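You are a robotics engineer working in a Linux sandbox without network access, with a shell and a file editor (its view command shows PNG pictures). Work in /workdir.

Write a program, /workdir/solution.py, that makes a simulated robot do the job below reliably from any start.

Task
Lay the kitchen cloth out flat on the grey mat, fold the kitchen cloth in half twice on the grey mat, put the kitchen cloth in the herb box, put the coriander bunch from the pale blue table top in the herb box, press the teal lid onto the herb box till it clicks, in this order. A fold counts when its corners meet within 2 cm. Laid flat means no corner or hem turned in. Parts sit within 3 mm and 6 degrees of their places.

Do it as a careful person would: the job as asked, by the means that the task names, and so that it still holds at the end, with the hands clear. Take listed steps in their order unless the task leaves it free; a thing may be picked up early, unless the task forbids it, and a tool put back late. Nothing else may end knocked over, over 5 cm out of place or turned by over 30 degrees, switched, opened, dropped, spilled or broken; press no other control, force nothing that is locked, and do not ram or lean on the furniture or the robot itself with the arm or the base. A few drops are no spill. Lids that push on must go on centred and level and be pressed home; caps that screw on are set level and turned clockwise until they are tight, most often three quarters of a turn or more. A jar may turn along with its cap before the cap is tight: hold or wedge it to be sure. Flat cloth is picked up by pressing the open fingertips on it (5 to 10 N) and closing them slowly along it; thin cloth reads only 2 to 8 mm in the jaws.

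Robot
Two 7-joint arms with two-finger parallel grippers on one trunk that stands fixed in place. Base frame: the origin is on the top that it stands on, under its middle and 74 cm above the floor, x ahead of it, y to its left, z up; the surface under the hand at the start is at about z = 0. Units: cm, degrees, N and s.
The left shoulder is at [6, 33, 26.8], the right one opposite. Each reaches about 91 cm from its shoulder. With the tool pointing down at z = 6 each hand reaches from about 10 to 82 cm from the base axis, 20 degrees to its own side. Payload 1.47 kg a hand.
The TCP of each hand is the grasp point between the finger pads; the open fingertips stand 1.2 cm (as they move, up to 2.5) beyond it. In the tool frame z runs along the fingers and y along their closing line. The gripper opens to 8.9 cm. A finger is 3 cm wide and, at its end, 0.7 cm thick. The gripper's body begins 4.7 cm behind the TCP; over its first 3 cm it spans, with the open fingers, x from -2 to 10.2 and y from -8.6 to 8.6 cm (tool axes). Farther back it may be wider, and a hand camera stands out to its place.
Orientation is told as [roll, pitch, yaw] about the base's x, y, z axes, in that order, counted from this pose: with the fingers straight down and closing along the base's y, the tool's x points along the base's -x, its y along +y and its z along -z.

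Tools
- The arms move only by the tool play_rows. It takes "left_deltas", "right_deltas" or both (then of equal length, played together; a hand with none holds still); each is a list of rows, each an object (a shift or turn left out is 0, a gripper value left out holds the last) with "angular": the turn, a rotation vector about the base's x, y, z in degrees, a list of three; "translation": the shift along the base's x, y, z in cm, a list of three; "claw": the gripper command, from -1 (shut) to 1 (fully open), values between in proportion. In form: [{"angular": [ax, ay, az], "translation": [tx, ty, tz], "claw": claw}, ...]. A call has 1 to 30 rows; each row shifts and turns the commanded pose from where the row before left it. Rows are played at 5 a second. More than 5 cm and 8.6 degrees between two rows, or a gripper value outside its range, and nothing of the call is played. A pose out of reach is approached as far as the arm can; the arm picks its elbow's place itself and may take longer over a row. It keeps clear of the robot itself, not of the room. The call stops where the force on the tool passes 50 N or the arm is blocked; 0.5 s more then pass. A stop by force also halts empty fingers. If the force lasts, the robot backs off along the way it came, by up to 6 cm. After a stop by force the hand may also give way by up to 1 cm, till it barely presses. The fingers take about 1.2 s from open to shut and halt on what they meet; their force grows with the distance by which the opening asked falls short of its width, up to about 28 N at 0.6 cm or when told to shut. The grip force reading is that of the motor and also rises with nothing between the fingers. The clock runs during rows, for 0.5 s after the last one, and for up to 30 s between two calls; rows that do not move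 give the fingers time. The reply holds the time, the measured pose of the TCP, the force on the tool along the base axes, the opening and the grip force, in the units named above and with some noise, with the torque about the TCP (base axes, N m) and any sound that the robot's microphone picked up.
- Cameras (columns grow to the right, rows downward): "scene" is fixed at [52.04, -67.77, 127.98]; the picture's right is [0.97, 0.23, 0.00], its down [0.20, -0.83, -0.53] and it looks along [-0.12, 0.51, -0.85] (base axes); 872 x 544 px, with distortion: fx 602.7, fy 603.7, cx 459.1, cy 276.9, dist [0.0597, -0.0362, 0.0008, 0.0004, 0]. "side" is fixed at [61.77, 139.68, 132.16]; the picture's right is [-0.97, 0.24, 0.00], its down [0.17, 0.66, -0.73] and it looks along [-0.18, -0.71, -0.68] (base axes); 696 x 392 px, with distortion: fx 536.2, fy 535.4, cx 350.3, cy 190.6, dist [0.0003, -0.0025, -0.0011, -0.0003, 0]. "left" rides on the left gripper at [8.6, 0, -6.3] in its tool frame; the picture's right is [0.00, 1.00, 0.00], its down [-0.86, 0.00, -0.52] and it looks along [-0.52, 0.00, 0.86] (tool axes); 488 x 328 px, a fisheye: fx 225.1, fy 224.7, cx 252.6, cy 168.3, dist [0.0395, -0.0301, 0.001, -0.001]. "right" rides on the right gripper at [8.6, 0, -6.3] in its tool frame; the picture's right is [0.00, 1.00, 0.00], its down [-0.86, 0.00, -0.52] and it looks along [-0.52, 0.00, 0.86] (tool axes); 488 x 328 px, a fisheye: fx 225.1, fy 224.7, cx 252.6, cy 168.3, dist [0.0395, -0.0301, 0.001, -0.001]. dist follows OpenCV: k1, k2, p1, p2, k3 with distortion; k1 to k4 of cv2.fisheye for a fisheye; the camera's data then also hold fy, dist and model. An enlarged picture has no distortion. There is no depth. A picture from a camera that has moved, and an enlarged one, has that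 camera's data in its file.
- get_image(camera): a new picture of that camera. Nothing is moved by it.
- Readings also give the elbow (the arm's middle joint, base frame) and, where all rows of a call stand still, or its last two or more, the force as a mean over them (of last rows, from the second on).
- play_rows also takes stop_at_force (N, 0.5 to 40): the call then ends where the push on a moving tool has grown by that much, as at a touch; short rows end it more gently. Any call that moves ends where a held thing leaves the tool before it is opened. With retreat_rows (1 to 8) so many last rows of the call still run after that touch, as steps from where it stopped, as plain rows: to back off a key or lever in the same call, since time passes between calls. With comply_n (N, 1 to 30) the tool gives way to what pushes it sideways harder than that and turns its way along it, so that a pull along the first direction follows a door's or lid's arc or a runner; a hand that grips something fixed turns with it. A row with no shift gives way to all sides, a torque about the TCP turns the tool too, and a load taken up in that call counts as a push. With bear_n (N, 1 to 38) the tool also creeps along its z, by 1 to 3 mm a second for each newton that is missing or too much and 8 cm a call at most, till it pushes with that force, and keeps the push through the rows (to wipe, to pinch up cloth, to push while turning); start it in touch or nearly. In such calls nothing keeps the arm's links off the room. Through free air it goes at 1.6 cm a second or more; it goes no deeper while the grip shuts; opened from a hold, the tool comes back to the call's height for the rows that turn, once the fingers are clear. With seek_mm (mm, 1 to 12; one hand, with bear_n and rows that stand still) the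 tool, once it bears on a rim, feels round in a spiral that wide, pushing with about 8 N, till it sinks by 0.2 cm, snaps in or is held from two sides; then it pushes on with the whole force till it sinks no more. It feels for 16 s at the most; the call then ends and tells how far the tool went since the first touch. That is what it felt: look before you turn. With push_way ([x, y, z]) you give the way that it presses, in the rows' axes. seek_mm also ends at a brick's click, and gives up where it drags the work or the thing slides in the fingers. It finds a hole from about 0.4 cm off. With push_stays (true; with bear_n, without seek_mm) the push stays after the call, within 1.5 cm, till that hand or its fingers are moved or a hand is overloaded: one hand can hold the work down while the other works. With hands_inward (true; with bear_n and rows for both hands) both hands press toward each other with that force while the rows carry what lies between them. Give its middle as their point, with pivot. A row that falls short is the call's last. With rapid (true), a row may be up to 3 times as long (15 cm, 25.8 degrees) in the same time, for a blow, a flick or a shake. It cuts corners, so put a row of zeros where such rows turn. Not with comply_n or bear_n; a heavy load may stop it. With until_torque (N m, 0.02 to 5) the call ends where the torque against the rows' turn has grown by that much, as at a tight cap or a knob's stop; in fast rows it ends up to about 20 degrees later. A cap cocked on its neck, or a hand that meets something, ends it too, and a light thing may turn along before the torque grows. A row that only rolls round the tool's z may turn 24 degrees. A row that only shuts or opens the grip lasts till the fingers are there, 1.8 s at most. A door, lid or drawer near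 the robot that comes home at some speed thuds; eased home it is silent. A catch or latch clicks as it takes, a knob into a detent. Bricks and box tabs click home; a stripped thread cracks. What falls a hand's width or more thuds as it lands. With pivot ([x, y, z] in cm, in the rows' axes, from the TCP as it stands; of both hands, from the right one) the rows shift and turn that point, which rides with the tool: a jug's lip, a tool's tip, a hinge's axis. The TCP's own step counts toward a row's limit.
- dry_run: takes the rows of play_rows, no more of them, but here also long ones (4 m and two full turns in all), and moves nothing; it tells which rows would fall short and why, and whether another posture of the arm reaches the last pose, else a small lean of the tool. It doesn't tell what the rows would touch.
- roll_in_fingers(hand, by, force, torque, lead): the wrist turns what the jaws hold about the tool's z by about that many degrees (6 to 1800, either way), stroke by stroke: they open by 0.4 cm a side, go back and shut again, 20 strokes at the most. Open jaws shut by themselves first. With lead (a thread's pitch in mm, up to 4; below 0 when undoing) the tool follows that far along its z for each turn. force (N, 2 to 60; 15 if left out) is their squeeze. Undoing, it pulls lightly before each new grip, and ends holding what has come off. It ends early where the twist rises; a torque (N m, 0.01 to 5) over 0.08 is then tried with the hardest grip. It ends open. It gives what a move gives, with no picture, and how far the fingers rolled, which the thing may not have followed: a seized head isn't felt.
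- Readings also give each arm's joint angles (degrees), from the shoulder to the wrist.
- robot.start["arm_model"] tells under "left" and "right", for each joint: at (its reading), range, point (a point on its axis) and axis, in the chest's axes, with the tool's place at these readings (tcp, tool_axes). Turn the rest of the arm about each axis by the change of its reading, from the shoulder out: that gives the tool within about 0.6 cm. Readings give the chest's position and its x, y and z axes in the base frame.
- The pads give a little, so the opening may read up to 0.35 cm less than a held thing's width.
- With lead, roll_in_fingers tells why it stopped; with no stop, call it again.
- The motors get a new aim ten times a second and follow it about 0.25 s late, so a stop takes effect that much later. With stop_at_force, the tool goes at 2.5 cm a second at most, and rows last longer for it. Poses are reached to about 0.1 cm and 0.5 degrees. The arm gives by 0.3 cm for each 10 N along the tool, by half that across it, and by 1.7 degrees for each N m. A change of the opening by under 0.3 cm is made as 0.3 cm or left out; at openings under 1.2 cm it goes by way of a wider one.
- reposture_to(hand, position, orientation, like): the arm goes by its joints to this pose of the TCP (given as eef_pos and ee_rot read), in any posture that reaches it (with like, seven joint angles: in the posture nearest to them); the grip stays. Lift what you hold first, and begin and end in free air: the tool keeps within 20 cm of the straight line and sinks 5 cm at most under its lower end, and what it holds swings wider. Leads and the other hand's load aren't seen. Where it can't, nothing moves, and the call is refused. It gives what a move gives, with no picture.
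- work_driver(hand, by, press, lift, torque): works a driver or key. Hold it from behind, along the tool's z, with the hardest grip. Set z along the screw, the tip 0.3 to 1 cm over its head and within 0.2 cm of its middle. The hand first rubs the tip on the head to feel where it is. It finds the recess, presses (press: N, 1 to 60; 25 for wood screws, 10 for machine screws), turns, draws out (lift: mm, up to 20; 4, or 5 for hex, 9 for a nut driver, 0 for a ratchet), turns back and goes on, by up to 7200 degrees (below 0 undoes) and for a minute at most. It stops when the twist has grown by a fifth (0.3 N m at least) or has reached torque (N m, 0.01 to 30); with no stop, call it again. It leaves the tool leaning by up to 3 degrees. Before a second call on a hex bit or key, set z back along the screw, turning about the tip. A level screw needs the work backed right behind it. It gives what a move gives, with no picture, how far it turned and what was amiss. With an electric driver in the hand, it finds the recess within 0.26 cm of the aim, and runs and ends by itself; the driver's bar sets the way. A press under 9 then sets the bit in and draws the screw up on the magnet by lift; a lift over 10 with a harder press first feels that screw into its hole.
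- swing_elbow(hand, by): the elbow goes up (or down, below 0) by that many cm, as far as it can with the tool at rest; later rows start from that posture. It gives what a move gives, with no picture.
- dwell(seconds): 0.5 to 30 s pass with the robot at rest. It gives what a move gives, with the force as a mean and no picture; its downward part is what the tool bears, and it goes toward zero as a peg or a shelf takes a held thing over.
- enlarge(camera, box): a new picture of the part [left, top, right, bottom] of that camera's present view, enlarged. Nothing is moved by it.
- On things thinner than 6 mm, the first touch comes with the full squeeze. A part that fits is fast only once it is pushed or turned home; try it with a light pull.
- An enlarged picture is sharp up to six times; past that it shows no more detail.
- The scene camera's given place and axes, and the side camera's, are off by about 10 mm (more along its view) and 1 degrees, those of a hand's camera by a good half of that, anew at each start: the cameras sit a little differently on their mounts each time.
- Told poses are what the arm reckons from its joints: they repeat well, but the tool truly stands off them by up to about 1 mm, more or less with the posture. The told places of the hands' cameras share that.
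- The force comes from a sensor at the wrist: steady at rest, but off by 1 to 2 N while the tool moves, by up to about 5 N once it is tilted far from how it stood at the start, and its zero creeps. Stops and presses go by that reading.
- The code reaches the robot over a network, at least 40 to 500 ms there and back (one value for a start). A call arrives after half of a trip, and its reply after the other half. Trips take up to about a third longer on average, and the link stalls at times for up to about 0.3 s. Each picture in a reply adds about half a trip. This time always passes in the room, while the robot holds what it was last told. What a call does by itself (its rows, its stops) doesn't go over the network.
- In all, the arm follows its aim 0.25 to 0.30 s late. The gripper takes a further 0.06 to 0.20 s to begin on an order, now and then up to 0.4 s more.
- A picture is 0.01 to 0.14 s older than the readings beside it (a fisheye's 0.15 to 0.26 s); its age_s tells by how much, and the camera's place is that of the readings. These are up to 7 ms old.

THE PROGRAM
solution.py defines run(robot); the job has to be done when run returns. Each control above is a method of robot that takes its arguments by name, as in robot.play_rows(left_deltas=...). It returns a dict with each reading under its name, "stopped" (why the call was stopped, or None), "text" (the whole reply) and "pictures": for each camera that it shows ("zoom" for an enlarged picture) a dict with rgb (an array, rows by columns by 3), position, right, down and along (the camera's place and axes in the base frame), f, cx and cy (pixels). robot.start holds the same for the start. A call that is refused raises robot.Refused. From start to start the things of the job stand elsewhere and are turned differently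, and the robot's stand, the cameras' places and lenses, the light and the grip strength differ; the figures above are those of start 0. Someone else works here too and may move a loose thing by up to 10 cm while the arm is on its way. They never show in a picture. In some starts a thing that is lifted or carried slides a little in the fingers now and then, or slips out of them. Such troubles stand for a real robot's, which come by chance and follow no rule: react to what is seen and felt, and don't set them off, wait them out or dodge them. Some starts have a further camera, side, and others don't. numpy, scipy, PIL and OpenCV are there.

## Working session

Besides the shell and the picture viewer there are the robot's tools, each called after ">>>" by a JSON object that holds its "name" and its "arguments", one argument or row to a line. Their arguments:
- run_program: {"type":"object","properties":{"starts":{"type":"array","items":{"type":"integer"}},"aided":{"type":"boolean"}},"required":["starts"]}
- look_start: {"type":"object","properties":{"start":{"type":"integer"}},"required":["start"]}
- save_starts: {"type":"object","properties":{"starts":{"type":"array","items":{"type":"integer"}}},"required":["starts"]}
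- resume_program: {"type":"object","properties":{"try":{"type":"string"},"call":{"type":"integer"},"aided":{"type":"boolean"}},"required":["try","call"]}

Start 0 reads:
time_s: 0.0
left_eef_pos: [48.82, 41.72, 30.02]
left_ee_rot: [0.0, 0.0, 0.1]
left_wrist_force: [0.0, 0.0, 0.0]
left_ft_torque: [0.0, 0.0, 0.0]
left_width: 8.87
left_gripper_force: 0.0
left_joint angles: [-82.1, -19.6, 61.5, 113.3, 17.6, 76.9, 153.9]
left_elbow: [9.51, 25.0, 55.29]
right_eef_pos: [38.73, -5.83, 27.78]
right_ee_rot: [-0.1, 0.0, 0.0]
right_wrist_force: [0.0, 0.0, 0.0]
right_ft_torque: [0.0, 0.0, 0.0]
right_width: 8.87
right_gripper_force: 0.0
right_joint angles: [35.8, -10.0, 3.6, 119.5, 0.6, 70.6, -140.8]
right_elbow: [5.89, -32.69, 56.61]
chest position: [-0.03, -0.01, 26.82]
chest axes: [[1.0, 0.0004, 0.0], [-0.0004, 1.0, 0.0], [0.0, 0.0, 1.0]]
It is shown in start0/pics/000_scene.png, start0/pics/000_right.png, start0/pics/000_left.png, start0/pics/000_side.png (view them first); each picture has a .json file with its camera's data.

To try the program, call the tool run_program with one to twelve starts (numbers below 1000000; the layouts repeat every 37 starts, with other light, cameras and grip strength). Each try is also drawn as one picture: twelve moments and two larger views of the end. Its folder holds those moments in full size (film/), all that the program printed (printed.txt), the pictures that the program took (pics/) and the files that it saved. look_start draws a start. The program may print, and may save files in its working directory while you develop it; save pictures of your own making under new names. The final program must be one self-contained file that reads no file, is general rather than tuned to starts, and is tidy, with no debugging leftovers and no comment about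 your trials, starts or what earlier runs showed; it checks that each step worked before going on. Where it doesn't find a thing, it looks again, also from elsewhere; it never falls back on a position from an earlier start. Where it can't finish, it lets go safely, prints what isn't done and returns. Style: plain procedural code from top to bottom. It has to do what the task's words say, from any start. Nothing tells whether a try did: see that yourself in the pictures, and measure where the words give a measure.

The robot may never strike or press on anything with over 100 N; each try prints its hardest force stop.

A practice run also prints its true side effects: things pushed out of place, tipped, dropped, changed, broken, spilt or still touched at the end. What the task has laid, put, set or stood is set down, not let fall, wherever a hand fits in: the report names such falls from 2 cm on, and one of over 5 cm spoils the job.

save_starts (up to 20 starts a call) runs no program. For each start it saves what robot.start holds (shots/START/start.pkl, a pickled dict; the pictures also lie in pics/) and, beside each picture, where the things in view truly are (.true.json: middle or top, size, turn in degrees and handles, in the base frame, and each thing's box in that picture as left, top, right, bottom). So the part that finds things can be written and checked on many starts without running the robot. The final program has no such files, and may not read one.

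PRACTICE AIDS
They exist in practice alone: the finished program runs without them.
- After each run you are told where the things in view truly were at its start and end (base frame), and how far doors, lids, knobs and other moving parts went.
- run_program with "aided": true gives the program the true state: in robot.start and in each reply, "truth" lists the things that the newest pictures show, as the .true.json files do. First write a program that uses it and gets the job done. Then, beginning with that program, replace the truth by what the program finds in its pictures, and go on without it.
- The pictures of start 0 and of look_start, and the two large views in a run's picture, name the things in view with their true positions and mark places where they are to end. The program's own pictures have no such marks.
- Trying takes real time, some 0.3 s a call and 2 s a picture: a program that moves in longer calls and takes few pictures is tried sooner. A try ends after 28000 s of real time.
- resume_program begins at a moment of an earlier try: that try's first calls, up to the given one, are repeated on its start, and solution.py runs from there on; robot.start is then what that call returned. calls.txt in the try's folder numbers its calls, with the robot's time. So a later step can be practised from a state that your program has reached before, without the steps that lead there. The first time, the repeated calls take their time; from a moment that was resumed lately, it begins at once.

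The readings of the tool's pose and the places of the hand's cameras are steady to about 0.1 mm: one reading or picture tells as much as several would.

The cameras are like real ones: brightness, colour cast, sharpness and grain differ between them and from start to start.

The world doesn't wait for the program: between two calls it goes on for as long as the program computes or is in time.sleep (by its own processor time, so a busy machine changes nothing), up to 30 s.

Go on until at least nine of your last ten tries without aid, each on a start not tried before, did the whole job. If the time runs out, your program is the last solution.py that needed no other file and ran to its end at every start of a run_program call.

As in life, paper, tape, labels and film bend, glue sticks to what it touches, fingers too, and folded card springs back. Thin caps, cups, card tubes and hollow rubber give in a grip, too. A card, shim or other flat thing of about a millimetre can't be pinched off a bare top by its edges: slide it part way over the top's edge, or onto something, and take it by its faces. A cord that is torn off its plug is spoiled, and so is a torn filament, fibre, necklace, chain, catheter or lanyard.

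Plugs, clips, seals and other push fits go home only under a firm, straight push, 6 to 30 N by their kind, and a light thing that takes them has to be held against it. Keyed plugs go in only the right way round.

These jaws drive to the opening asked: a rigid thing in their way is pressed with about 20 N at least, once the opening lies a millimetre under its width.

```bash
cd /workdir; ls -laR . | head -50; cat start0/pics/*.json; nproc; free -g; python3 -V; pip list 2>/dev/null | head -50
```

```text
.:
total 16
drwxr-xr-x  4 agent agent 4096 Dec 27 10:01 .
drwxr-xr-x 22 root  root  4096 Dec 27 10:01 ..
drwxr-xr-x  2 agent agent 4096 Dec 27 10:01 pics
drwxr-xr-x  3 agent agent 4096 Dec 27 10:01 start0

./pics:
total 8
drwxr-xr-x 2 agent agent 4096 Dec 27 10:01 .
drwxr-xr-x 4 agent agent 4096 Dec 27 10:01 ..

./start0:
total 12
drwxr-xr-x 3 agent agent 4096 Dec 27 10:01 .
drwxr-xr-x 4 agent agent 4096 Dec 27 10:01 ..
drwxr-xr-x 2 agent agent 4096 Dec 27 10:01 pics

./start0/pics:
total 1448
drwxr-xr-x 2 agent agent   4096 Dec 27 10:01 .
drwxr-xr-x 3 agent agent   4096 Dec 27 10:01 ..
-rw-r--r-- 1 agent agent    268 Jan  1  1970 000_left.json
-rw-r--r-- 1 agent agent 207277 Jan  1  1970 000_left.png
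-rw-r--r-- 1 agent agent    269 Jan  1  1970 000_right.json
-rw-r--r-- 1 agent agent 196487 Jan  1  1970 000_right.png
-rw-r--r-- 1 agent agent    274 Jan  1  1970 000_scene.json
-rw-r--r-- 1 agent agent 653300 Jan  1  1970 000_scene.png
-rw-r--r-- 1 agent agent    277 Jan  1  1970 000_side.json
-rw-r--r-- 1 agent agent 394671 Jan  1  1970 000_side.png
{"position": [40.19, 41.78, 36.42], "right": [-0.0021, 1.0, -0.0004], "down": [0.8563, 0.0021, 0.5165], "along": [0.5165, 0.0007, -0.8563], "f": 225.1, "cx": 252.6, "cy": 168.3, "fy": 224.7, "dist": [0.0395, -0.0301, 0.001, -0.001], "model": "fisheye", "age_s": 0.208}{"position": [30.19, -5.67, 34.02], "right": [-0.0019, 1.0, -0.0014], "down": [0.8564, 0.0023, 0.5163], "along": [0.5163, -0.0002, -0.8564], "f": 225.1, "cx": 252.6, "cy": 168.3, "fy": 224.7, "dist": [0.0395, -0.0301, 0.001, -0.001], "model": "fisheye", "age_s": 0.196}{"position": [52.04, -67.77, 127.98], "right": [0.9729, 0.2313, 0.0], "down": [0.1964, -0.8261, -0.5282], "along": [-0.1222, 0.5139, -0.8491], "f": 602.7, "cx": 459.1, "cy": 276.9, "fy": 603.7, "dist": [0.0597, -0.0362, 0.0008, 0.0004, 0], "model": "radial", "age_s": 0.104}{"position": [61.77, 139.68, 132.16], "right": [-0.9699, 0.2437, 0.0], "down": [0.1669, 0.6642, -0.7287], "along": [-0.1776, -0.7068, -0.6848], "f": 536.2, "cx": 350.3, "cy": 190.6, "fy": 535.4, "dist": [0.0003, -0.0025, -0.0011, -0.0003, 0], "model": "radial", "age_s": 0.125}2
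               total        used        free      shared  buff/cache   available
Mem:               3           0           3           0           0           3
Swap:              0           0           0
Python 3.13.15
```

View /workdir/start0/pics/000_scene.png

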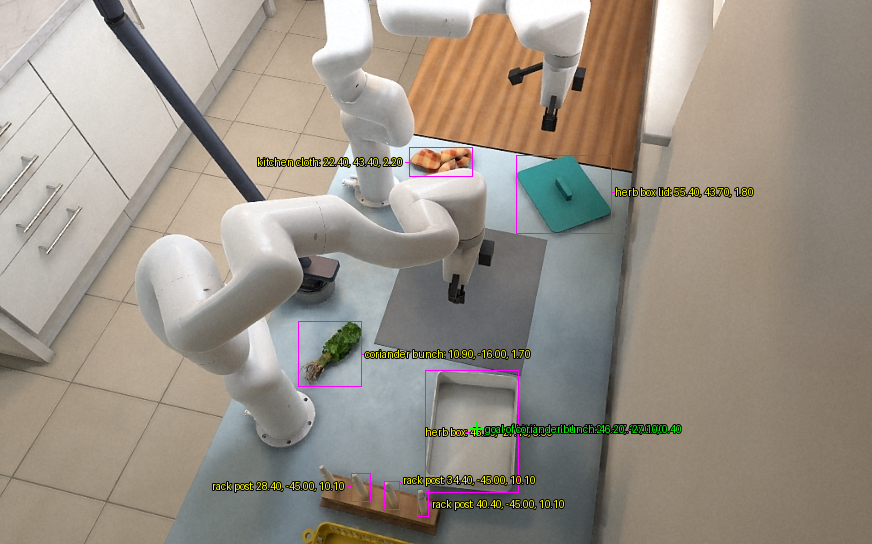

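View /workdir/start0/pics/000_right.png

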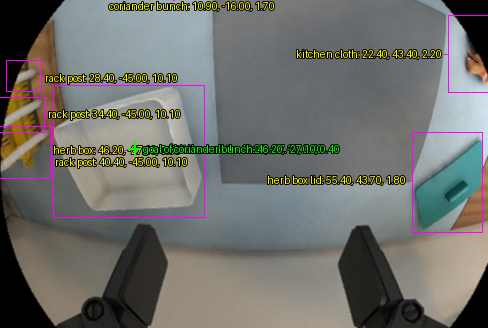

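View /workdir/start0/pics/000_left.png

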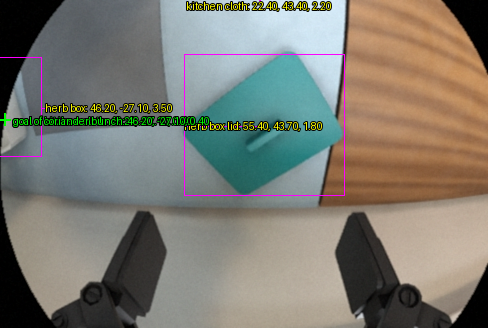

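View /workdir/start0/pics/000_side.png

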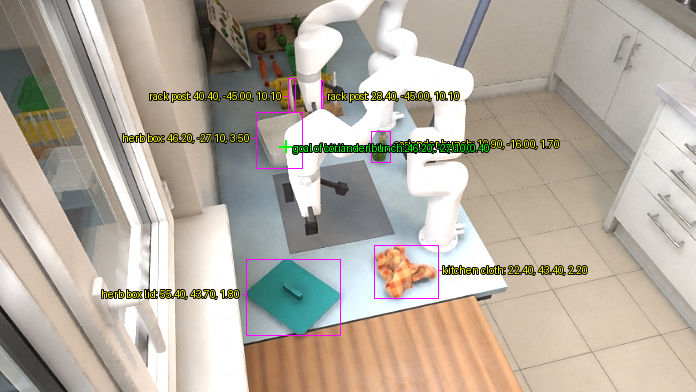

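>>> {"name": "save_starts", "arguments": {
  "starts": [0,1,2,3,4,5,6,7,8,9,10,11,12,13,14,15,16,17,18,19]
}}

```text
shots/0: start.pkl, pics/000_scene.true.json, pics/000_right.true.json, pics/000_left.true.json, pics/000_side.true.json
shots/1: start.pkl, pics/000_scene.true.json, pics/000_right.true.json, pics/000_left.true.json, pics/000_side.true.json
shots/2: start.pkl, pics/000_scene.true.json, pics/000_right.true.json, pics/000_left.true.json, pics/000_side.true.json
shots/3: start.pkl, pics/000_scene.true.json, pics/000_right.true.json, pics/000_left.true.json, pics/000_side.true.json
shots/4: start.pkl, pics/000_scene.true.json, pics/000_right.true.json, pics/000_left.true.json, pics/000_side.true.json
shots/5: start.pkl, pics/000_scene.true.json, pics/000_right.true.json, pics/000_left.true.json, pics/000_side.true.json
shots/6: start.pkl, pics/000_scene.true.json, pics/000_right.true.json, pics/000_left.true.json, pics/000_side.true.json
shots/7: start.pkl, pics/000_scene.true.json, pics/000_right.true.json, pics/000_left.true.json, pics/000_side.true.json
shots/8: start.pkl, pics/000_scene.true.json, pics/000_right.true.json, pics/000_left.true.json, pics/000_side.true.json
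shots/9: start.pkl, pics/000_scene.true.json, pics/000_right.true.json, pics/000_left.true.json, pics/000_side.true.json
shots/10: start.pkl, pics/000_scene.true.json, pics/000_right.true.json, pics/000_left.true.json, pics/000_side.true.json
shots/11: start.pkl, pics/000_scene.true.json, pics/000_right.true.json, pics/000_left.true.json, pics/000_side.true.json
shots/12: start.pkl, pics/000_scene.true.json, pics/000_right.true.json, pics/000_left.true.json, pics/000_side.true.json
shots/13: start.pkl, pics/000_scene.true.json, pics/000_right.true.json, pics/000_left.true.json, pics/000_side.true.json
shots/14: start.pkl, pics/000_scene.true.json, pics/000_right.true.json, pics/000_left.true.json, pics/000_side.true.json
shots/15: start.pkl, pics/000_scene.true.json, pics/000_right.true.json, pics/000_left.true.json, pics/000_side.true.json
shots/16: start.pkl, pics/000_scene.true.json, pics/000_right.true.json, pics/000_left.true.json, pics/000_side.true.json
shots/17: start.pkl, pics/000_scene.true.json, pics/000_right.true.json, pics/000_left.true.json, pics/000_side.true.json
shots/18: start.pkl, pics/000_scene.true.json, pics/000_right.true.json, pics/000_left.true.json, pics/000_side.true.json
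shots/19: start.pkl, pics/000_scene.true.json, pics/000_right.true.json, pics/000_left.true.json, pics/000_side.true.json
```

```bash
cd /workdir; python3 -c "
import numpy, scipy, cv2, PIL; print(numpy.__version__, scipy.__version__, cv2.__version__, PIL.__version__)"; python3 -c "import matplotlib; print(matplotlib.__version__)"; python3 -c "import sklearn"; python3 -c "import skimage"; which gcc g++; python3 -c "import mujoco"
```

```text
2.3.5 1.16.1 4.12.0 12.3.0Traceback (most recent call last):
  File "<string>", line 1, in <module>
    import matplotlib; print(matplotlib.__version__)
    ^^^^^^^^^^^^^^^^^
ModuleNotFoundError: No module named 'matplotlib'
Traceback (most recent call last):
  File "<string>", line 1, in <module>
    import sklearn
ModuleNotFoundError: No module named 'sklearn'
Traceback (most recent call last):
  File "<string>", line 1, in <module>
    import skimage
ModuleNotFoundError: No module named 'skimage'
which: no gcc in (/usr/local/sbin:/usr/local/bin:/usr/sbin:/usr/bin:/sbin:/bin)
which: no g++ in (/usr/local/sbin:/usr/local/bin:/usr/sbin:/usr/bin:/sbin:/bin)
```

>>> {"name": "save_starts", "arguments": {
  "starts": [20,21,22,23,24,25,26,27,28,29,30,31,32,33,34,35,36,37,38,39]
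}}

```text
shots/20: start.pkl, pics/000_scene.true.json, pics/000_right.true.json, pics/000_left.true.json, pics/000_side.true.json
shots/21: start.pkl, pics/000_scene.true.json, pics/000_right.true.json, pics/000_left.true.json, pics/000_side.true.json
shots/22: start.pkl, pics/000_scene.true.json, pics/000_right.true.json, pics/000_left.true.json, pics/000_side.true.json
shots/23: start.pkl, pics/000_scene.true.json, pics/000_right.true.json, pics/000_left.true.json, pics/000_side.true.json
shots/24: start.pkl, pics/000_scene.true.json, pics/000_right.true.json, pics/000_left.true.json, pics/000_side.true.json
shots/25: start.pkl, pics/000_scene.true.json, pics/000_right.true.json, pics/000_left.true.json, pics/000_side.true.json
shots/26: start.pkl, pics/000_scene.true.json, pics/000_right.true.json, pics/000_left.true.json, pics/000_side.true.json
shots/27: start.pkl, pics/000_scene.true.json, pics/000_right.true.json, pics/000_left.true.json, pics/000_side.true.json
shots/28: start.pkl, pics/000_scene.true.json, pics/000_right.true.json, pics/000_left.true.json, pics/000_side.true.json
shots/29: start.pkl, pics/000_scene.true.json, pics/000_right.true.json, pics/000_left.true.json, pics/000_side.true.json
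shots/30: start.pkl, pics/000_scene.true.json, pics/000_right.true.json, pics/000_left.true.json, pics/000_side.true.json
shots/31: start.pkl, pics/000_scene.true.json, pics/000_right.true.json, pics/000_left.true.json, pics/000_side.true.json
shots/32: start.pkl, pics/000_scene.true.json, pics/000_right.true.json, pics/000_left.true.json, pics/000_side.true.json
shots/33: start.pkl, pics/000_scene.true.json, pics/000_right.true.json, pics/000_left.true.json, pics/000_side.true.json
shots/34: start.pkl, pics/000_scene.true.json, pics/000_right.true.json, pics/000_left.true.json, pics/000_side.true.json
shots/35: start.pkl, pics/000_scene.true.json, pics/000_right.true.json, pics/000_left.true.json, pics/000_side.true.json
shots/36: start.pkl, pics/000_scene.true.json, pics/000_right.true.json, pics/000_left.true.json, pics/000_side.true.json
shots/37: start.pkl, pics/000_scene.true.json, pics/000_right.true.json, pics/000_left.true.json, pics/000_side.true.json
shots/38: start.pkl, pics/000_scene.true.json, pics/000_right.true.json, pics/000_left.true.json, pics/000_side.true.json
shots/39: start.pkl, pics/000_scene.true.json, pics/000_right.true.json, pics/000_left.true.json, pics/000_side.true.json
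```

```bash
cd /workdir; ls shots/0 shots/0/pics; cat shots/0/pics/000_scene.true.json; echo; python3 -c "
import pickle
s=pickle.load(open('shots/0/start.pkl','rb'))
for k,v in s.items():
    if k=='pictures':
        for c,p in v.items():
            print(c,{a:(b if a!='rgb' else b.shape) for a,b in p.items()})
    else: print(k,':',v)
"
```

```text
shots/0:
pics
start.pkl

shots/0/pics:
000_left.json
000_left.png
000_left.true.json
000_right.json
000_right.png
000_right.true.json
000_scene.json
000_scene.png
000_scene.true.json
000_side.json
000_side.png
000_side.true.json
{"time_s": 0.0, "things": [{"name": "kitchen cloth", "centre": [22.4, 43.4, 2.2], "corners": [[11.0, 45.9, 0.1], [18.7, 34.4, 0.1], [28.3, 35.7, 0.5], [26.7, 52.4, 1.1]], "top_z": 6.4, "own_corners": [[18.7, 34.4, 0.1], [26.0, 35.6, 0.1], [20.3, 49.4, 0.1], [11.0, 45.9, 0.1]], "lies_open": 0.24, "box": [409, 147, 472, 176]}, {"name": "grey mat", "top": [36.4, 8.0, 0.3], "size": [39.0, 35.0], "yaw": -90.0}, {"name": "herb box", "top": [46.2, -27.1, 0.4], "size": [22.0, 17.0], "yaw": -82.0}, {"name": "coriander bunch", "centre": [10.9, -16.0, 1.7], "size": [16.4, 4.7, 3.4], "yaw": -116.0, "tilt": 0, "foot_top_z": [0.0, 3.4], "box": [298, 321, 361, 386]}, {"name": "herb box", "centre": [46.2, -27.1, 3.5], "size": [22.6, 17.6, 7.0], "yaw": -82.0, "tilt": 0, "foot_top_z": [0.0, 7.0], "box": [425, 370, 518, 492]}, {"name": "herb box lid", "centre": [55.4, 43.7, 1.8], "size": [23.0, 18.0, 3.6], "yaw": 127.0, "tilt": 0, "foot_top_z": [0.0, 3.6], "box": [516, 155, 611, 233]}, {"name": "rack post", "centre": [40.4, -45.0, 10.1], "size": [1.5, 1.5, 19.0], "yaw": -90.0, "tilt": 0, "foot_top_z": [0.6, 19.6], "box": [417, 489, 428, 516]}, {"name": "rack post", "centre": [34.4, -45.0, 10.1], "size": [1.5, 1.5,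 19.0], "yaw": -90.0, "tilt": 0, "foot_top_z": [0.6, 19.6], "box": [384, 481, 399, 509]}, {"name": "rack post", "centre": [28.4, -45.0, 10.1], "size": [1.5, 1.5, 19.0], "yaw": -90.0, "tilt": 0, "foot_top_z": [0.6, 19.6], "box": [351, 473, 370, 501]}]}
stopped : None
text : time_s: 0.0
left_eef_pos: [48.82, 41.72, 30.02]
left_ee_rot: [0.0, 0.0, 0.1]
left_wrist_force: [0.0, 0.0, 0.0]
left_ft_torque: [0.0, 0.0, 0.0]
left_width: 8.87
left_gripper_force: 0.0
left_joint angles: [-82.1, -19.6, 61.5, 113.3, 17.6, 76.9, 153.9]
left_elbow: [9.51, 25.0, 55.29]
right_eef_pos: [38.73, -5.83, 27.78]
right_ee_rot: [-0.1, 0.0, 0.0]
right_wrist_force: [0.0, 0.0, 0.0]
right_ft_torque: [0.0, 0.0, 0.0]
right_width: 8.87
right_gripper_force: 0.0
right_joint angles: [35.8, -10.0, 3.6, 119.5, 0.6, 70.6, -140.8]
right_elbow: [5.89, -32.69, 56.61]
chest position: [-0.03, -0.01, 26.82]
chest axes: [[1.0, 0.0004, 0.0], [-0.0004, 1.0, 0.0], [0.0, 0.0, 1.0]]
time_s : 0.0
left_eef_pos : [48.82, 41.72, 30.02]
left_ee_rot : [0.0, 0.0, 0.1]
left_wrist_force : [0.0, 0.0, 0.0]
left_ft_torque : [0.0, 0.0, 0.0]
left_width : 8.87
left_gripper_force : 0.0
left_joint angles : [-82.1, -19.6, 61.5, 113.3, 17.6, 76.9, 153.9]
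left_elbow : [9.51, 25.0, 55.29]
right_eef_pos : [38.73, -5.83, 27.78]
right_ee_rot : [-0.1, 0.0, 0.0]
right_wrist_force : [0.0, 0.0, 0.0]
right_ft_torque : [0.0, 0.0, 0.0]
right_width : 8.87
right_gripper_force : 0.0
right_joint angles : [35.8, -10.0, 3.6, 119.5, 0.6, 70.6, -140.8]
right_elbow : [5.89, -32.69, 56.61]
chest position : [-0.03, -0.01, 26.82]
chest axes : [[1.0, 0.0004, 0.0], [-0.0004, 1.0, 0.0], [0.0, 0.0, 1.0]]
scene {'position': array([ 52.04, -67.77, 127.98]), 'right': array([0.9729, 0.2313, 0.    ]), 'down': array([ 0.1964, -0.8261, -0.5282]), 'along': array([-0.1222,  0.5139, -0.8491]), 'f': 602.7, 'cx': 459.1, 'cy': 276.9, 'fy': 603.7, 'dist': array([ 0.0597, -0.0362,  0.0008,  0.0004,  0.    ]), 'model': 'radial', 'age_s': 0.104, 'rgb': (544, 872, 3)}
right {'position': array([30.19, -5.67, 34.02]), 'right': array([-0.0019,  1.    , -0.0014]), 'down': array([0.8564, 0.0023, 0.5163]), 'along': array([ 5.163e-01, -2.000e-04, -8.564e-01]), 'f': 225.1, 'cx': 252.6, 'cy': 168.3, 'fy': 224.7, 'dist': array([ 0.0395, -0.0301,  0.001 , -0.001 ]), 'model': 'fisheye', 'age_s': 0.196, 'rgb': (328, 488, 3)}
left {'position': array([40.19, 41.78, 36.42]), 'right': array([-2.1e-03,  1.0e+00, -4.0e-04]), 'down': array([0.8563, 0.0021, 0.5165]), 'along': array([ 5.165e-01,  7.000e-04, -8.563e-01]), 'f': 225.1, 'cx': 252.6, 'cy': 168.3, 'fy': 224.7, 'dist': array([ 0.0395, -0.0301,  0.001 , -0.001 ]), 'model': 'fisheye', 'age_s': 0.208, 'rgb': (328, 488, 3)}
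side {'position': array([ 61.77, 139.68, 132.16]), 'right': array([-0.9699,  0.2437,  0.    ]), 'down': array([ 0.1669,  0.6642, -0.7287]), 'along': array([-0.1776, -0.7068, -0.6848]), 'f': 536.2, 'cx': 350.3, 'cy': 190.6, 'fy': 535.4, 'dist': array([ 0.0003, -0.0025, -0.0011, -0.0003,  0.    ]), 'model': 'radial', 'age_s': 0.125, 'rgb': (392, 696, 3)}
arm_model : {'left': {'at': [-82.12, -19.56, 61.51, 113.31, 17.58, 76.92, 153.88], 'range': [[-175.0, 175.0], [-116.0, 118.0], [-175.0, 175.0], [-3.0, 181.0], [-175.0, 175.0], [-95.0, 178.0], [-175.0, 175.0]], 'point': [[6.0, 33.0, 0.0], [6.0, 33.0, 0.0], [4.66, 23.28, 27.61], [9.55, 24.99, 28.45], [42.02, 38.34, 27.9], [42.02, 38.34, 27.9], [48.85, 41.69, 18.2]], 'axis': [[0.0, 0.0, -1.0], [-0.9906, 0.137, 0.0], [0.0459, 0.3316, -0.9423], [-0.3591, 0.8857, 0.2942], [-0.8742, -0.4296, 0.2262], [-0.441, 0.8975, 0.0], [0.0, 0.0, 1.0]], 'slides': [False, False, False, False, False, False, False], 'tcp': [48.85, 41.69, 3.22], 'tool_axes': [[-1.0, -0.0009, 0.0], [-0.0009, 1.0, 0.0], [0.0, 0.0, -1.0]]}, 'right': {'at': [35.84, -10.04, 3.6, 119.46, 0.64, 70.61, -140.85], 'range': [[-175.0, 175.0], [-116.0, 118.0], [-175.0, 175.0], [-3.0, 181.0], [-175.0, 175.0], [-95.0, 178.0], [-175.0, 175.0]], 'point': [[6.0, -33.0, 0.0], [6.0, -33.0, 0.0], [1.86, -35.99, 28.85], [5.85, -32.7, 29.77], [32.84, -10.61, 25.68], [32.84, -10.61, 25.68], [38.72, -5.82, 15.98]], 'axis': [[0.0, 0.0, 1.0], [-0.5855, 0.8107, 0.0], [-0.1413, -0.1021, 0.9847], [-0.6344, 0.7729, -0.0109], [0.7312, 0.5955, -0.3327], [-0.6316, 0.7753, -0.0005], [-0.0003, -0.0009, -1.0]], 'slides': [False, False, False, False, False, False, False], 'tcp': [38.72, -5.83, 1.0], 'tool_axes': [[-1.0, -0.0003, 0.0003], [-0.0003, 1.0, -0.0009], [-0.0003, -0.0009, -1.0]]}}
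```

```bash
cd /workdir; cat > /tmp/summ.py <<'E'
import json,pickle,glob,numpy as np
for i in range(40):
    s=pickle.load(open(f'shots/{i}/start.pkl','rb'))
    th={}
    for f in glob.glob(f'shots/{i}/pics/*.true.json'):
        for t in json.load(open(f))['things']:
            th[t['name']+('T' if 'top' in t else '')]=t
    c=th['kitchen cloth'];m=th['grey matT'];b=th['herb box'];l=th['herb box lid'];k=th['coriander bunch']
    print(i,'cl',c['centre'],c['lies_open'],c['top_z'],'| mat',m['top'],m['size'],m['yaw'],'| box',b['centre'][:2],b['size'],b['yaw'],'| lid',l['centre'][:2],l['size'],l['yaw'],'| cor',k['centre'],k['size'],k['yaw'], [n for n in th if n not in('kitchen cloth','grey matT','herb box','herb boxT','herb box lid','coriander bunch')], list(s['pictures']))
E
python3 /tmp/summ.py
python3 - <<'E'
import cv2,numpy as np
for k in range(0,36,12):
    ims=[cv2.resize(cv2.imread(f'/workdir/shots/{i}/pics/000_scene.png'),(580,362)) for i in range(k,k+12)]
    cv2.imwrite(f'/tmp/sc{k}.png',np.vstack([np.hstack(ims[r*3:r*3+3]) for r in range(4)]))
E
```

```text
0 cl [22.4, 43.4, 2.2] 0.24 6.4 | mat [36.4, 8.0, 0.3] [39.0, 35.0] -90.0 | box [46.2, -27.1] [22.6, 17.6, 7.0] -82.0 | lid [55.4, 43.7] [23.0, 18.0, 3.6] 127.0 | cor [10.9, -16.0, 1.7] [16.4, 4.7, 3.4] -116.0 ['rack post'] ['scene', 'right', 'left', 'side']
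1 cl [21.1, 43.7, 1.9] 0.25 7.3 | mat [36.4, 8.0, 0.3] [39.0, 35.0] -90.0 | box [51.4, -23.4] [22.6, 17.6, 7.0] -171.0 | lid [54.1, 41.0] [23.0, 18.0, 3.6] 87.0 | cor [26.7, -31.9, 1.7] [16.4, 4.7, 3.4] 135.0 [] ['scene', 'right', 'left', 'side']
2 cl [22.8, 50.1, 2.0] 0.27 6.8 | mat [36.4, 18.0, 0.3] [39.0, 35.0] -90.0 | box [40.3, -17.1] [22.6, 17.6, 7.0] -103.0 | lid [54.2, 47.3] [23.0, 18.0, 3.6] 146.0 | cor [16.9, -13.6, 1.7] [16.4, 4.7, 3.4] 44.0 [] ['scene', 'right', 'left', 'side']
3 cl [32.7, 44.7, 2.1] 0.27 6.2 | mat [36.4, 8.0, 0.3] [39.0, 35.0] -90.0 | box [46.5, -26.5] [22.6, 17.6, 7.0] -89.0 | lid [56.0, 41.4] [23.0, 18.0, 3.6] -89.0 | cor [18.8, -23.2, 1.7] [16.4, 4.7, 3.4] 83.0 [] ['scene', 'right', 'left', 'side']
4 cl [23.2, 41.8, 1.7] 0.32 4.6 | mat [36.4, 8.0, 0.3] [39.0, 35.0] -90.0 | box [47.1, -27.7] [22.6, 17.6, 7.0] 24.0 | lid [54.4, 41.9] [23.0, 18.0, 3.6] -167.0 | cor [10.6, -13.5, 1.7] [16.4, 4.7, 3.4] -72.0 [] ['scene', 'right', 'left', 'side']
5 cl [21.6, 44.0, 1.8] 0.26 4.9 | mat [36.4, 8.0, 0.3] [39.0, 35.0] -90.0 | box [50.5, -28.6] [22.6, 17.6, 7.0] -165.0 | lid [60.4, 42.6] [23.0, 18.0, 3.6] 97.0 | cor [24.8, -31.5, 1.7] [16.4, 4.7, 3.4] -65.0 ['rack post'] ['scene', 'right', 'left', 'side']
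6 cl [22.2, 53.1, 2.0] 0.25 6.9 | mat [36.4, 18.0, 0.3] [39.0, 35.0] -90.0 | box [50.8, -15.8] [22.6, 17.6, 7.0] 44.0 | lid [52.7, 57.0] [23.0, 18.0, 3.6] 134.0 | cor [16.1, -19.7, 1.7] [16.4, 4.7, 3.4] 36.0 ['rack post'] ['scene', 'right', 'left', 'side']
7 cl [26.0, 52.9, 2.0] 0.25 6.6 | mat [36.4, 18.0, 0.3] [39.0, 35.0] -90.0 | box [50.6, -16.9] [22.6, 17.6, 7.0] -103.0 | lid [52.7, 49.7] [23.0, 18.0, 3.6] -168.0 | cor [11.2, -21.9, 1.7] [16.4, 4.7, 3.4] -9.0 ['rack post'] ['scene', 'right', 'left', 'side']
8 cl [28.0, 45.6, 1.9] 0.26 5.9 | mat [36.4, 8.0, 0.3] [39.0, 35.0] -90.0 | box [50.4, -26.4] [22.6, 17.6, 7.0] 110.0 | lid [53.6, 39.4] [23.0, 18.0, 3.6] 136.0 | cor [25.1, -22.7, 1.7] [16.4, 4.7, 3.4] -147.0 [] ['scene', 'right', 'left', 'side']
9 cl [25.0, 53.6, 1.9] 0.26 5.8 | mat [36.4, 18.0, 0.3] [39.0, 35.0] -90.0 | box [46.3, -16.2] [22.6, 17.6, 7.0] 164.0 | lid [58.2, 55.1] [23.0, 18.0, 3.6] 113.0 | cor [25.2, -6.4, 1.7] [16.4, 4.7, 3.4] 72.0 ['rack post'] ['scene', 'right', 'left', 'side']
10 cl [27.5, 38.2, 2.0] 0.25 6.1 | mat [36.4, 8.0, 0.3] [39.0, 35.0] -90.0 | box [40.7, -25.7] [22.6, 17.6, 7.0] -113.0 | lid [51.4, 44.2] [23.0, 18.0, 3.6] 75.0 | cor [10.7, -10.0, 1.7] [16.4, 4.7, 3.4] -85.0 [] ['scene', 'right', 'left', 'side']
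11 cl [27.0, 52.1, 2.1] 0.24 5.9 | mat [36.4, 18.0, 0.3] [39.0, 35.0] -90.0 | box [49.3, -16.9] [22.6, 17.6, 7.0] -105.0 | lid [53.3, 62.6] [23.0, 18.0, 3.6] -30.0 | cor [15.3, -14.8, 1.7] [16.4, 4.7, 3.4] -79.0 [] ['scene', 'right', 'left', 'side']
12 cl [31.5, 40.0, 2.2] 0.25 7.5 | mat [36.4, 8.0, 0.3] [39.0, 35.0] -90.0 | box [42.0, -26.1] [22.6, 17.6, 7.0] 46.0 | lid [52.3, 49.7] [23.0, 18.0, 3.6] -72.0 | cor [14.6, -21.3, 1.7] [16.4, 4.7, 3.4] -169.0 [] ['scene', 'right', 'left', 'side']
13 cl [26.7, 48.2, 2.2] 0.24 7.1 | mat [36.4, 18.0, 0.3] [39.0, 35.0] -90.0 | box [38.7, -15.5] [22.6, 17.6, 7.0] -86.0 | lid [53.5, 58.6] [23.0, 18.0, 3.6] 151.0 | cor [18.9, -8.6, 1.7] [16.4, 4.7, 3.4] 66.0 [] ['scene', 'right', 'left', 'side']
14 cl [27.3, 38.9, 2.0] 0.24 5.8 | mat [36.4, 8.0, 0.3] [39.0, 35.0] -90.0 | box [54.4, -28.3] [22.6, 17.6, 7.0] 165.0 | lid [53.5, 43.6] [23.0, 18.0, 3.6] -146.0 | cor [17.4, -15.7, 1.7] [16.4, 4.7, 3.4] 107.0 ['rack post'] ['scene', 'right', 'left', 'side']
15 cl [26.5, 73.0, 2.0] 0.27 6.7 | mat [36.4, 38.0, 0.3] [39.0, 35.0] -90.0 | box [47.8, 2.5] [22.6, 17.6, 7.0] 92.0 | lid [56.7, 67.4] [23.0, 18.0, 3.6] 150.0 | cor [18.7, 14.0, 1.7] [16.4, 4.7, 3.4] 65.0 ['rack post', 'post holder', 'yellow basket'] ['scene', 'right', 'left', 'side']
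16 cl [23.9, 46.5, 2.0] 0.25 7.1 | mat [31.4, 13.0, 0.3] [39.0, 35.0] -90.0 | box [39.2, -21.9] [22.6, 17.6, 7.0] -77.0 | lid [53.2, 44.6] [23.0, 18.0, 3.6] 29.0 | cor [13.1, -15.1, 1.7] [16.4, 4.7, 3.4] 88.0 ['rack post'] ['scene', 'right', 'left', 'side']
17 cl [24.9, 41.2, 2.1] 0.23 6.7 | mat [36.4, 8.0, 0.3] [39.0, 35.0] -90.0 | box [40.5, -26.0] [22.6, 17.6, 7.0] -101.0 | lid [51.6, 39.6] [23.0, 18.0, 3.6] -4.0 | cor [17.0, -20.3, 1.7] [16.4, 4.7, 3.4] 95.0 ['rack post'] ['scene', 'right', 'left', 'side']
18 cl [22.5, 51.5, 1.8] 0.27 5.0 | mat [36.4, 18.0, 0.3] [39.0, 35.0] -90.0 | box [49.3, -16.0] [22.6, 17.6, 7.0] 161.0 | lid [51.3, 65.3] [23.0, 18.0, 3.6] -143.0 | cor [19.5, -20.2, 1.7] [16.4, 4.7, 3.4] -180.0 ['rack post'] ['scene', 'right', 'left', 'side']
19 cl [29.2, 33.0, 2.1] 0.3 5.9 | mat [36.4, -2.0, 0.3] [39.0, 35.0] -90.0 | box [43.3, -36.5] [22.6, 17.6, 7.0] -83.0 | lid [54.3, 32.2] [23.0, 18.0, 3.6] -179.0 | cor [16.4, -20.6, 1.7] [16.4, 4.7, 3.4] 89.0 ['rack post'] ['scene', 'right', 'left', 'side']
20 cl [24.1, 52.2, 1.9] 0.27 6.0 | mat [36.4, 18.0, 0.3] [39.0, 35.0] -90.0 | box [41.8, -17.7] [22.6, 17.6, 7.0] 90.0 | lid [51.8, 54.3] [23.0, 18.0, 3.6] 37.0 | cor [10.5, -11.3, 1.7] [16.4, 4.7, 3.4] -22.0 ['rack post'] ['scene', 'right', 'left', 'side']
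21 cl [23.8, 54.0, 1.6] 0.26 4.5 | mat [36.4, 18.0, 0.3] [39.0, 35.0] -90.0 | box [44.7, -16.8] [22.6, 17.6, 7.0] -97.0 | lid [54.7, 61.8] [23.0, 18.0, 3.6] -28.0 | cor [13.8, -14.0, 1.7] [16.4, 4.7, 3.4] -137.0 ['rack post'] ['scene', 'right', 'left', 'side']
22 cl [30.1, 73.2, 1.9] 0.26 7.5 | mat [36.4, 38.0, 0.3] [39.0, 35.0] -90.0 | box [43.3, 5.2] [22.6, 17.6, 7.0] 1.0 | lid [58.8, 69.9] [23.0, 18.0, 3.6] -128.0 | cor [14.3, 5.6, 1.7] [16.4, 4.7, 3.4] -146.0 ['rack post', 'post holder'] ['scene', 'right', 'left', 'side']
23 cl [22.6, 53.2, 1.9] 0.27 7.2 | mat [36.4, 18.0, 0.3] [39.0, 35.0] -90.0 | box [37.6, -17.7] [22.6, 17.6, 7.0] 87.0 | lid [57.1, 51.3] [23.0, 18.0, 3.6] -32.0 | cor [12.3, -20.4, 1.7] [16.4, 4.7, 3.4] 3.0 [] ['scene', 'right', 'left', 'side']
24 cl [23.5, 46.1, 1.9] 0.26 5.8 | mat [36.4, 8.0, 0.3] [39.0, 35.0] -90.0 | box [54.4, -24.9] [22.6, 17.6, 7.0] -145.0 | lid [56.9, 40.5] [23.0, 18.0, 3.6] -45.0 | cor [29.2, -25.4, 1.7] [16.4, 4.7, 3.4] -79.0 [] ['scene', 'right', 'left', 'side']
25 cl [31.1, 55.2, 1.9] 0.24 5.3 | mat [36.4, 18.0, 0.3] [39.0, 35.0] -90.0 | box [45.4, -18.3] [22.6, 17.6, 7.0] 166.0 | lid [57.5, 51.4] [23.0, 18.0, 3.6] 80.0 | cor [13.2, -15.0, 1.7] [16.4, 4.7, 3.4] -109.0 ['rack post'] ['scene', 'right', 'left', 'side']
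26 cl [21.1, 53.8, 2.2] 0.24 7.1 | mat [36.4, 18.0, 0.3] [39.0, 35.0] -90.0 | box [43.5, -15.6] [22.6, 17.6, 7.0] 38.0 | lid [55.9, 51.8] [23.0, 18.0, 3.6] -87.0 | cor [16.3, -19.5, 1.7] [16.4, 4.7, 3.4] 106.0 [] ['scene', 'right', 'left', 'side']
27 cl [29.9, 56.5, 2.1] 0.25 6.4 | mat [36.4, 18.0, 0.3] [39.0, 35.0] -90.0 | box [40.6, -15.9] [22.6, 17.6, 7.0] 89.0 | lid [54.9, 50.7] [23.0, 18.0, 3.6] 8.0 | cor [11.4, -4.9, 1.7] [16.4, 4.7, 3.4] 66.0 [] ['scene', 'right', 'left', 'side']
28 cl [28.6, 59.3, 1.9] 0.25 5.7 | mat [36.4, 28.0, 0.3] [39.0, 35.0] -90.0 | box [46.8, -7.1] [22.6, 17.6, 7.0] -160.0 | lid [56.0, 64.6] [23.0, 18.0, 3.6] 32.0 | cor [25.7, -8.5, 1.7] [16.4, 4.7, 3.4] 117.0 ['rack post'] ['scene', 'right', 'left', 'side']
29 cl [24.8, 36.9, 2.1] 0.27 6.4 | mat [36.4, -2.0, 0.3] [39.0, 35.0] -90.0 | box [43.3, -35.8] [22.6, 17.6, 7.0] 74.0 | lid [57.2, 28.5] [23.0, 18.0, 3.6] 149.0 | cor [20.9, -31.5, 1.7] [16.4, 4.7, 3.4] 118.0 [] ['scene', 'right', 'left', 'side']
30 cl [33.0, 53.6, 1.8] 0.25 6.4 | mat [36.4, 18.0, 0.3] [39.0, 35.0] -90.0 | box [46.5, -16.9] [22.6, 17.6, 7.0] 178.0 | lid [58.1, 45.5] [23.0, 18.0, 3.6] 131.0 | cor [17.5, -19.2, 1.7] [16.4, 4.7, 3.4] 82.0 [] ['scene', 'right', 'left', 'side']
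31 cl [28.5, 41.1, 2.3] 0.23 6.9 | mat [36.4, 8.0, 0.3] [39.0, 35.0] -90.0 | box [45.5, -27.2] [22.6, 17.6, 7.0] -159.0 | lid [59.9, 39.3] [23.0, 18.0, 3.6] 122.0 | cor [4.8, -18.7, 1.7] [16.4, 4.7, 3.4] 43.0 ['rack post', 'post holder'] ['scene', 'right', 'left', 'side']
32 cl [28.7, 40.5, 1.9] 0.25 5.5 | mat [36.4, 8.0, 0.3] [39.0, 35.0] -90.0 | box [48.3, -26.0] [22.6, 17.6, 7.0] -79.0 | lid [54.0, 39.6] [23.0, 18.0, 3.6] -112.0 | cor [5.9, -18.2, 1.7] [16.4, 4.7, 3.4] 178.0 [] ['scene', 'right', 'left', 'side']
33 cl [23.8, 43.2, 2.1] 0.24 7.8 | mat [36.4, 8.0, 0.3] [39.0, 35.0] -90.0 | box [41.0, -27.8] [22.6, 17.6, 7.0] -178.0 | lid [54.7, 45.2] [23.0, 18.0, 3.6] -111.0 | cor [13.4, -22.8, 1.7] [16.4, 4.7, 3.4] 173.0 ['rack post'] ['scene', 'right', 'left', 'side']
34 cl [31.6, 42.9, 1.8] 0.28 6.0 | mat [36.4, 8.0, 0.3] [39.0, 35.0] -90.0 | box [43.9, -22.8] [22.6, 17.6, 7.0] -4.0 | lid [55.7, 41.3] [23.0, 18.0, 3.6] 158.0 | cor [19.2, -28.7, 1.7] [16.4, 4.7, 3.4] -45.0 [] ['scene', 'right', 'left', 'side']
35 cl [27.1, 52.5, 1.9] 0.27 6.7 | mat [36.4, 18.0, 0.3] [39.0, 35.0] -90.0 | box [42.1, -14.0] [22.6, 17.6, 7.0] 175.0 | lid [56.7, 58.8] [23.0, 18.0, 3.6] -153.0 | cor [19.7, -19.5, 1.7] [16.4, 4.7, 3.4] -130.0 [] ['scene', 'right', 'left', 'side']
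36 cl [30.5, 41.0, 1.9] 0.25 5.8 | mat [36.4, 8.0, 0.3] [39.0, 35.0] -90.0 | box [40.9, -26.3] [22.6, 17.6, 7.0] -90.0 | lid [57.2, 40.6] [23.0, 18.0, 3.6] -21.0 | cor [16.4, -11.3, 1.7] [16.4, 4.7, 3.4] 61.0 ['rack post'] ['scene', 'right', 'left', 'side']
37 cl [22.4, 43.3, 2.2] 0.24 6.4 | mat [36.4, 8.0, 0.3] [39.0, 35.0] -90.0 | box [46.2, -27.1] [22.6, 17.6, 7.0] -82.0 | lid [55.4, 43.7] [23.0, 18.0, 3.6] 127.0 | cor [10.9, -16.0, 1.7] [16.4, 4.7, 3.4] -116.0 [] ['scene', 'right', 'left', 'side']
38 cl [21.1, 43.7, 1.9] 0.25 7.3 | mat [36.4, 8.0, 0.3] [39.0, 35.0] -90.0 | box [51.4, -23.4] [22.6, 17.6, 7.0] -171.0 | lid [54.2, 41.0] [23.0, 18.0, 3.6] 87.0 | cor [26.7, -31.9, 1.7] [16.4, 4.7, 3.4] 135.0 [] ['scene', 'right', 'left', 'side']
39 cl [22.8, 50.1, 2.0] 0.27 6.8 | mat [36.4, 18.0, 0.3] [39.0, 35.0] -90.0 | box [40.3, -17.1] [22.6, 17.6, 7.0] -103.0 | lid [54.2, 47.3] [23.0, 18.0, 3.6] 146.0 | cor [16.9, -13.6, 1.7] [16.4, 4.7, 3.4] 44.0 ['rack post'] ['scene', 'right', 'left', 'side']
```

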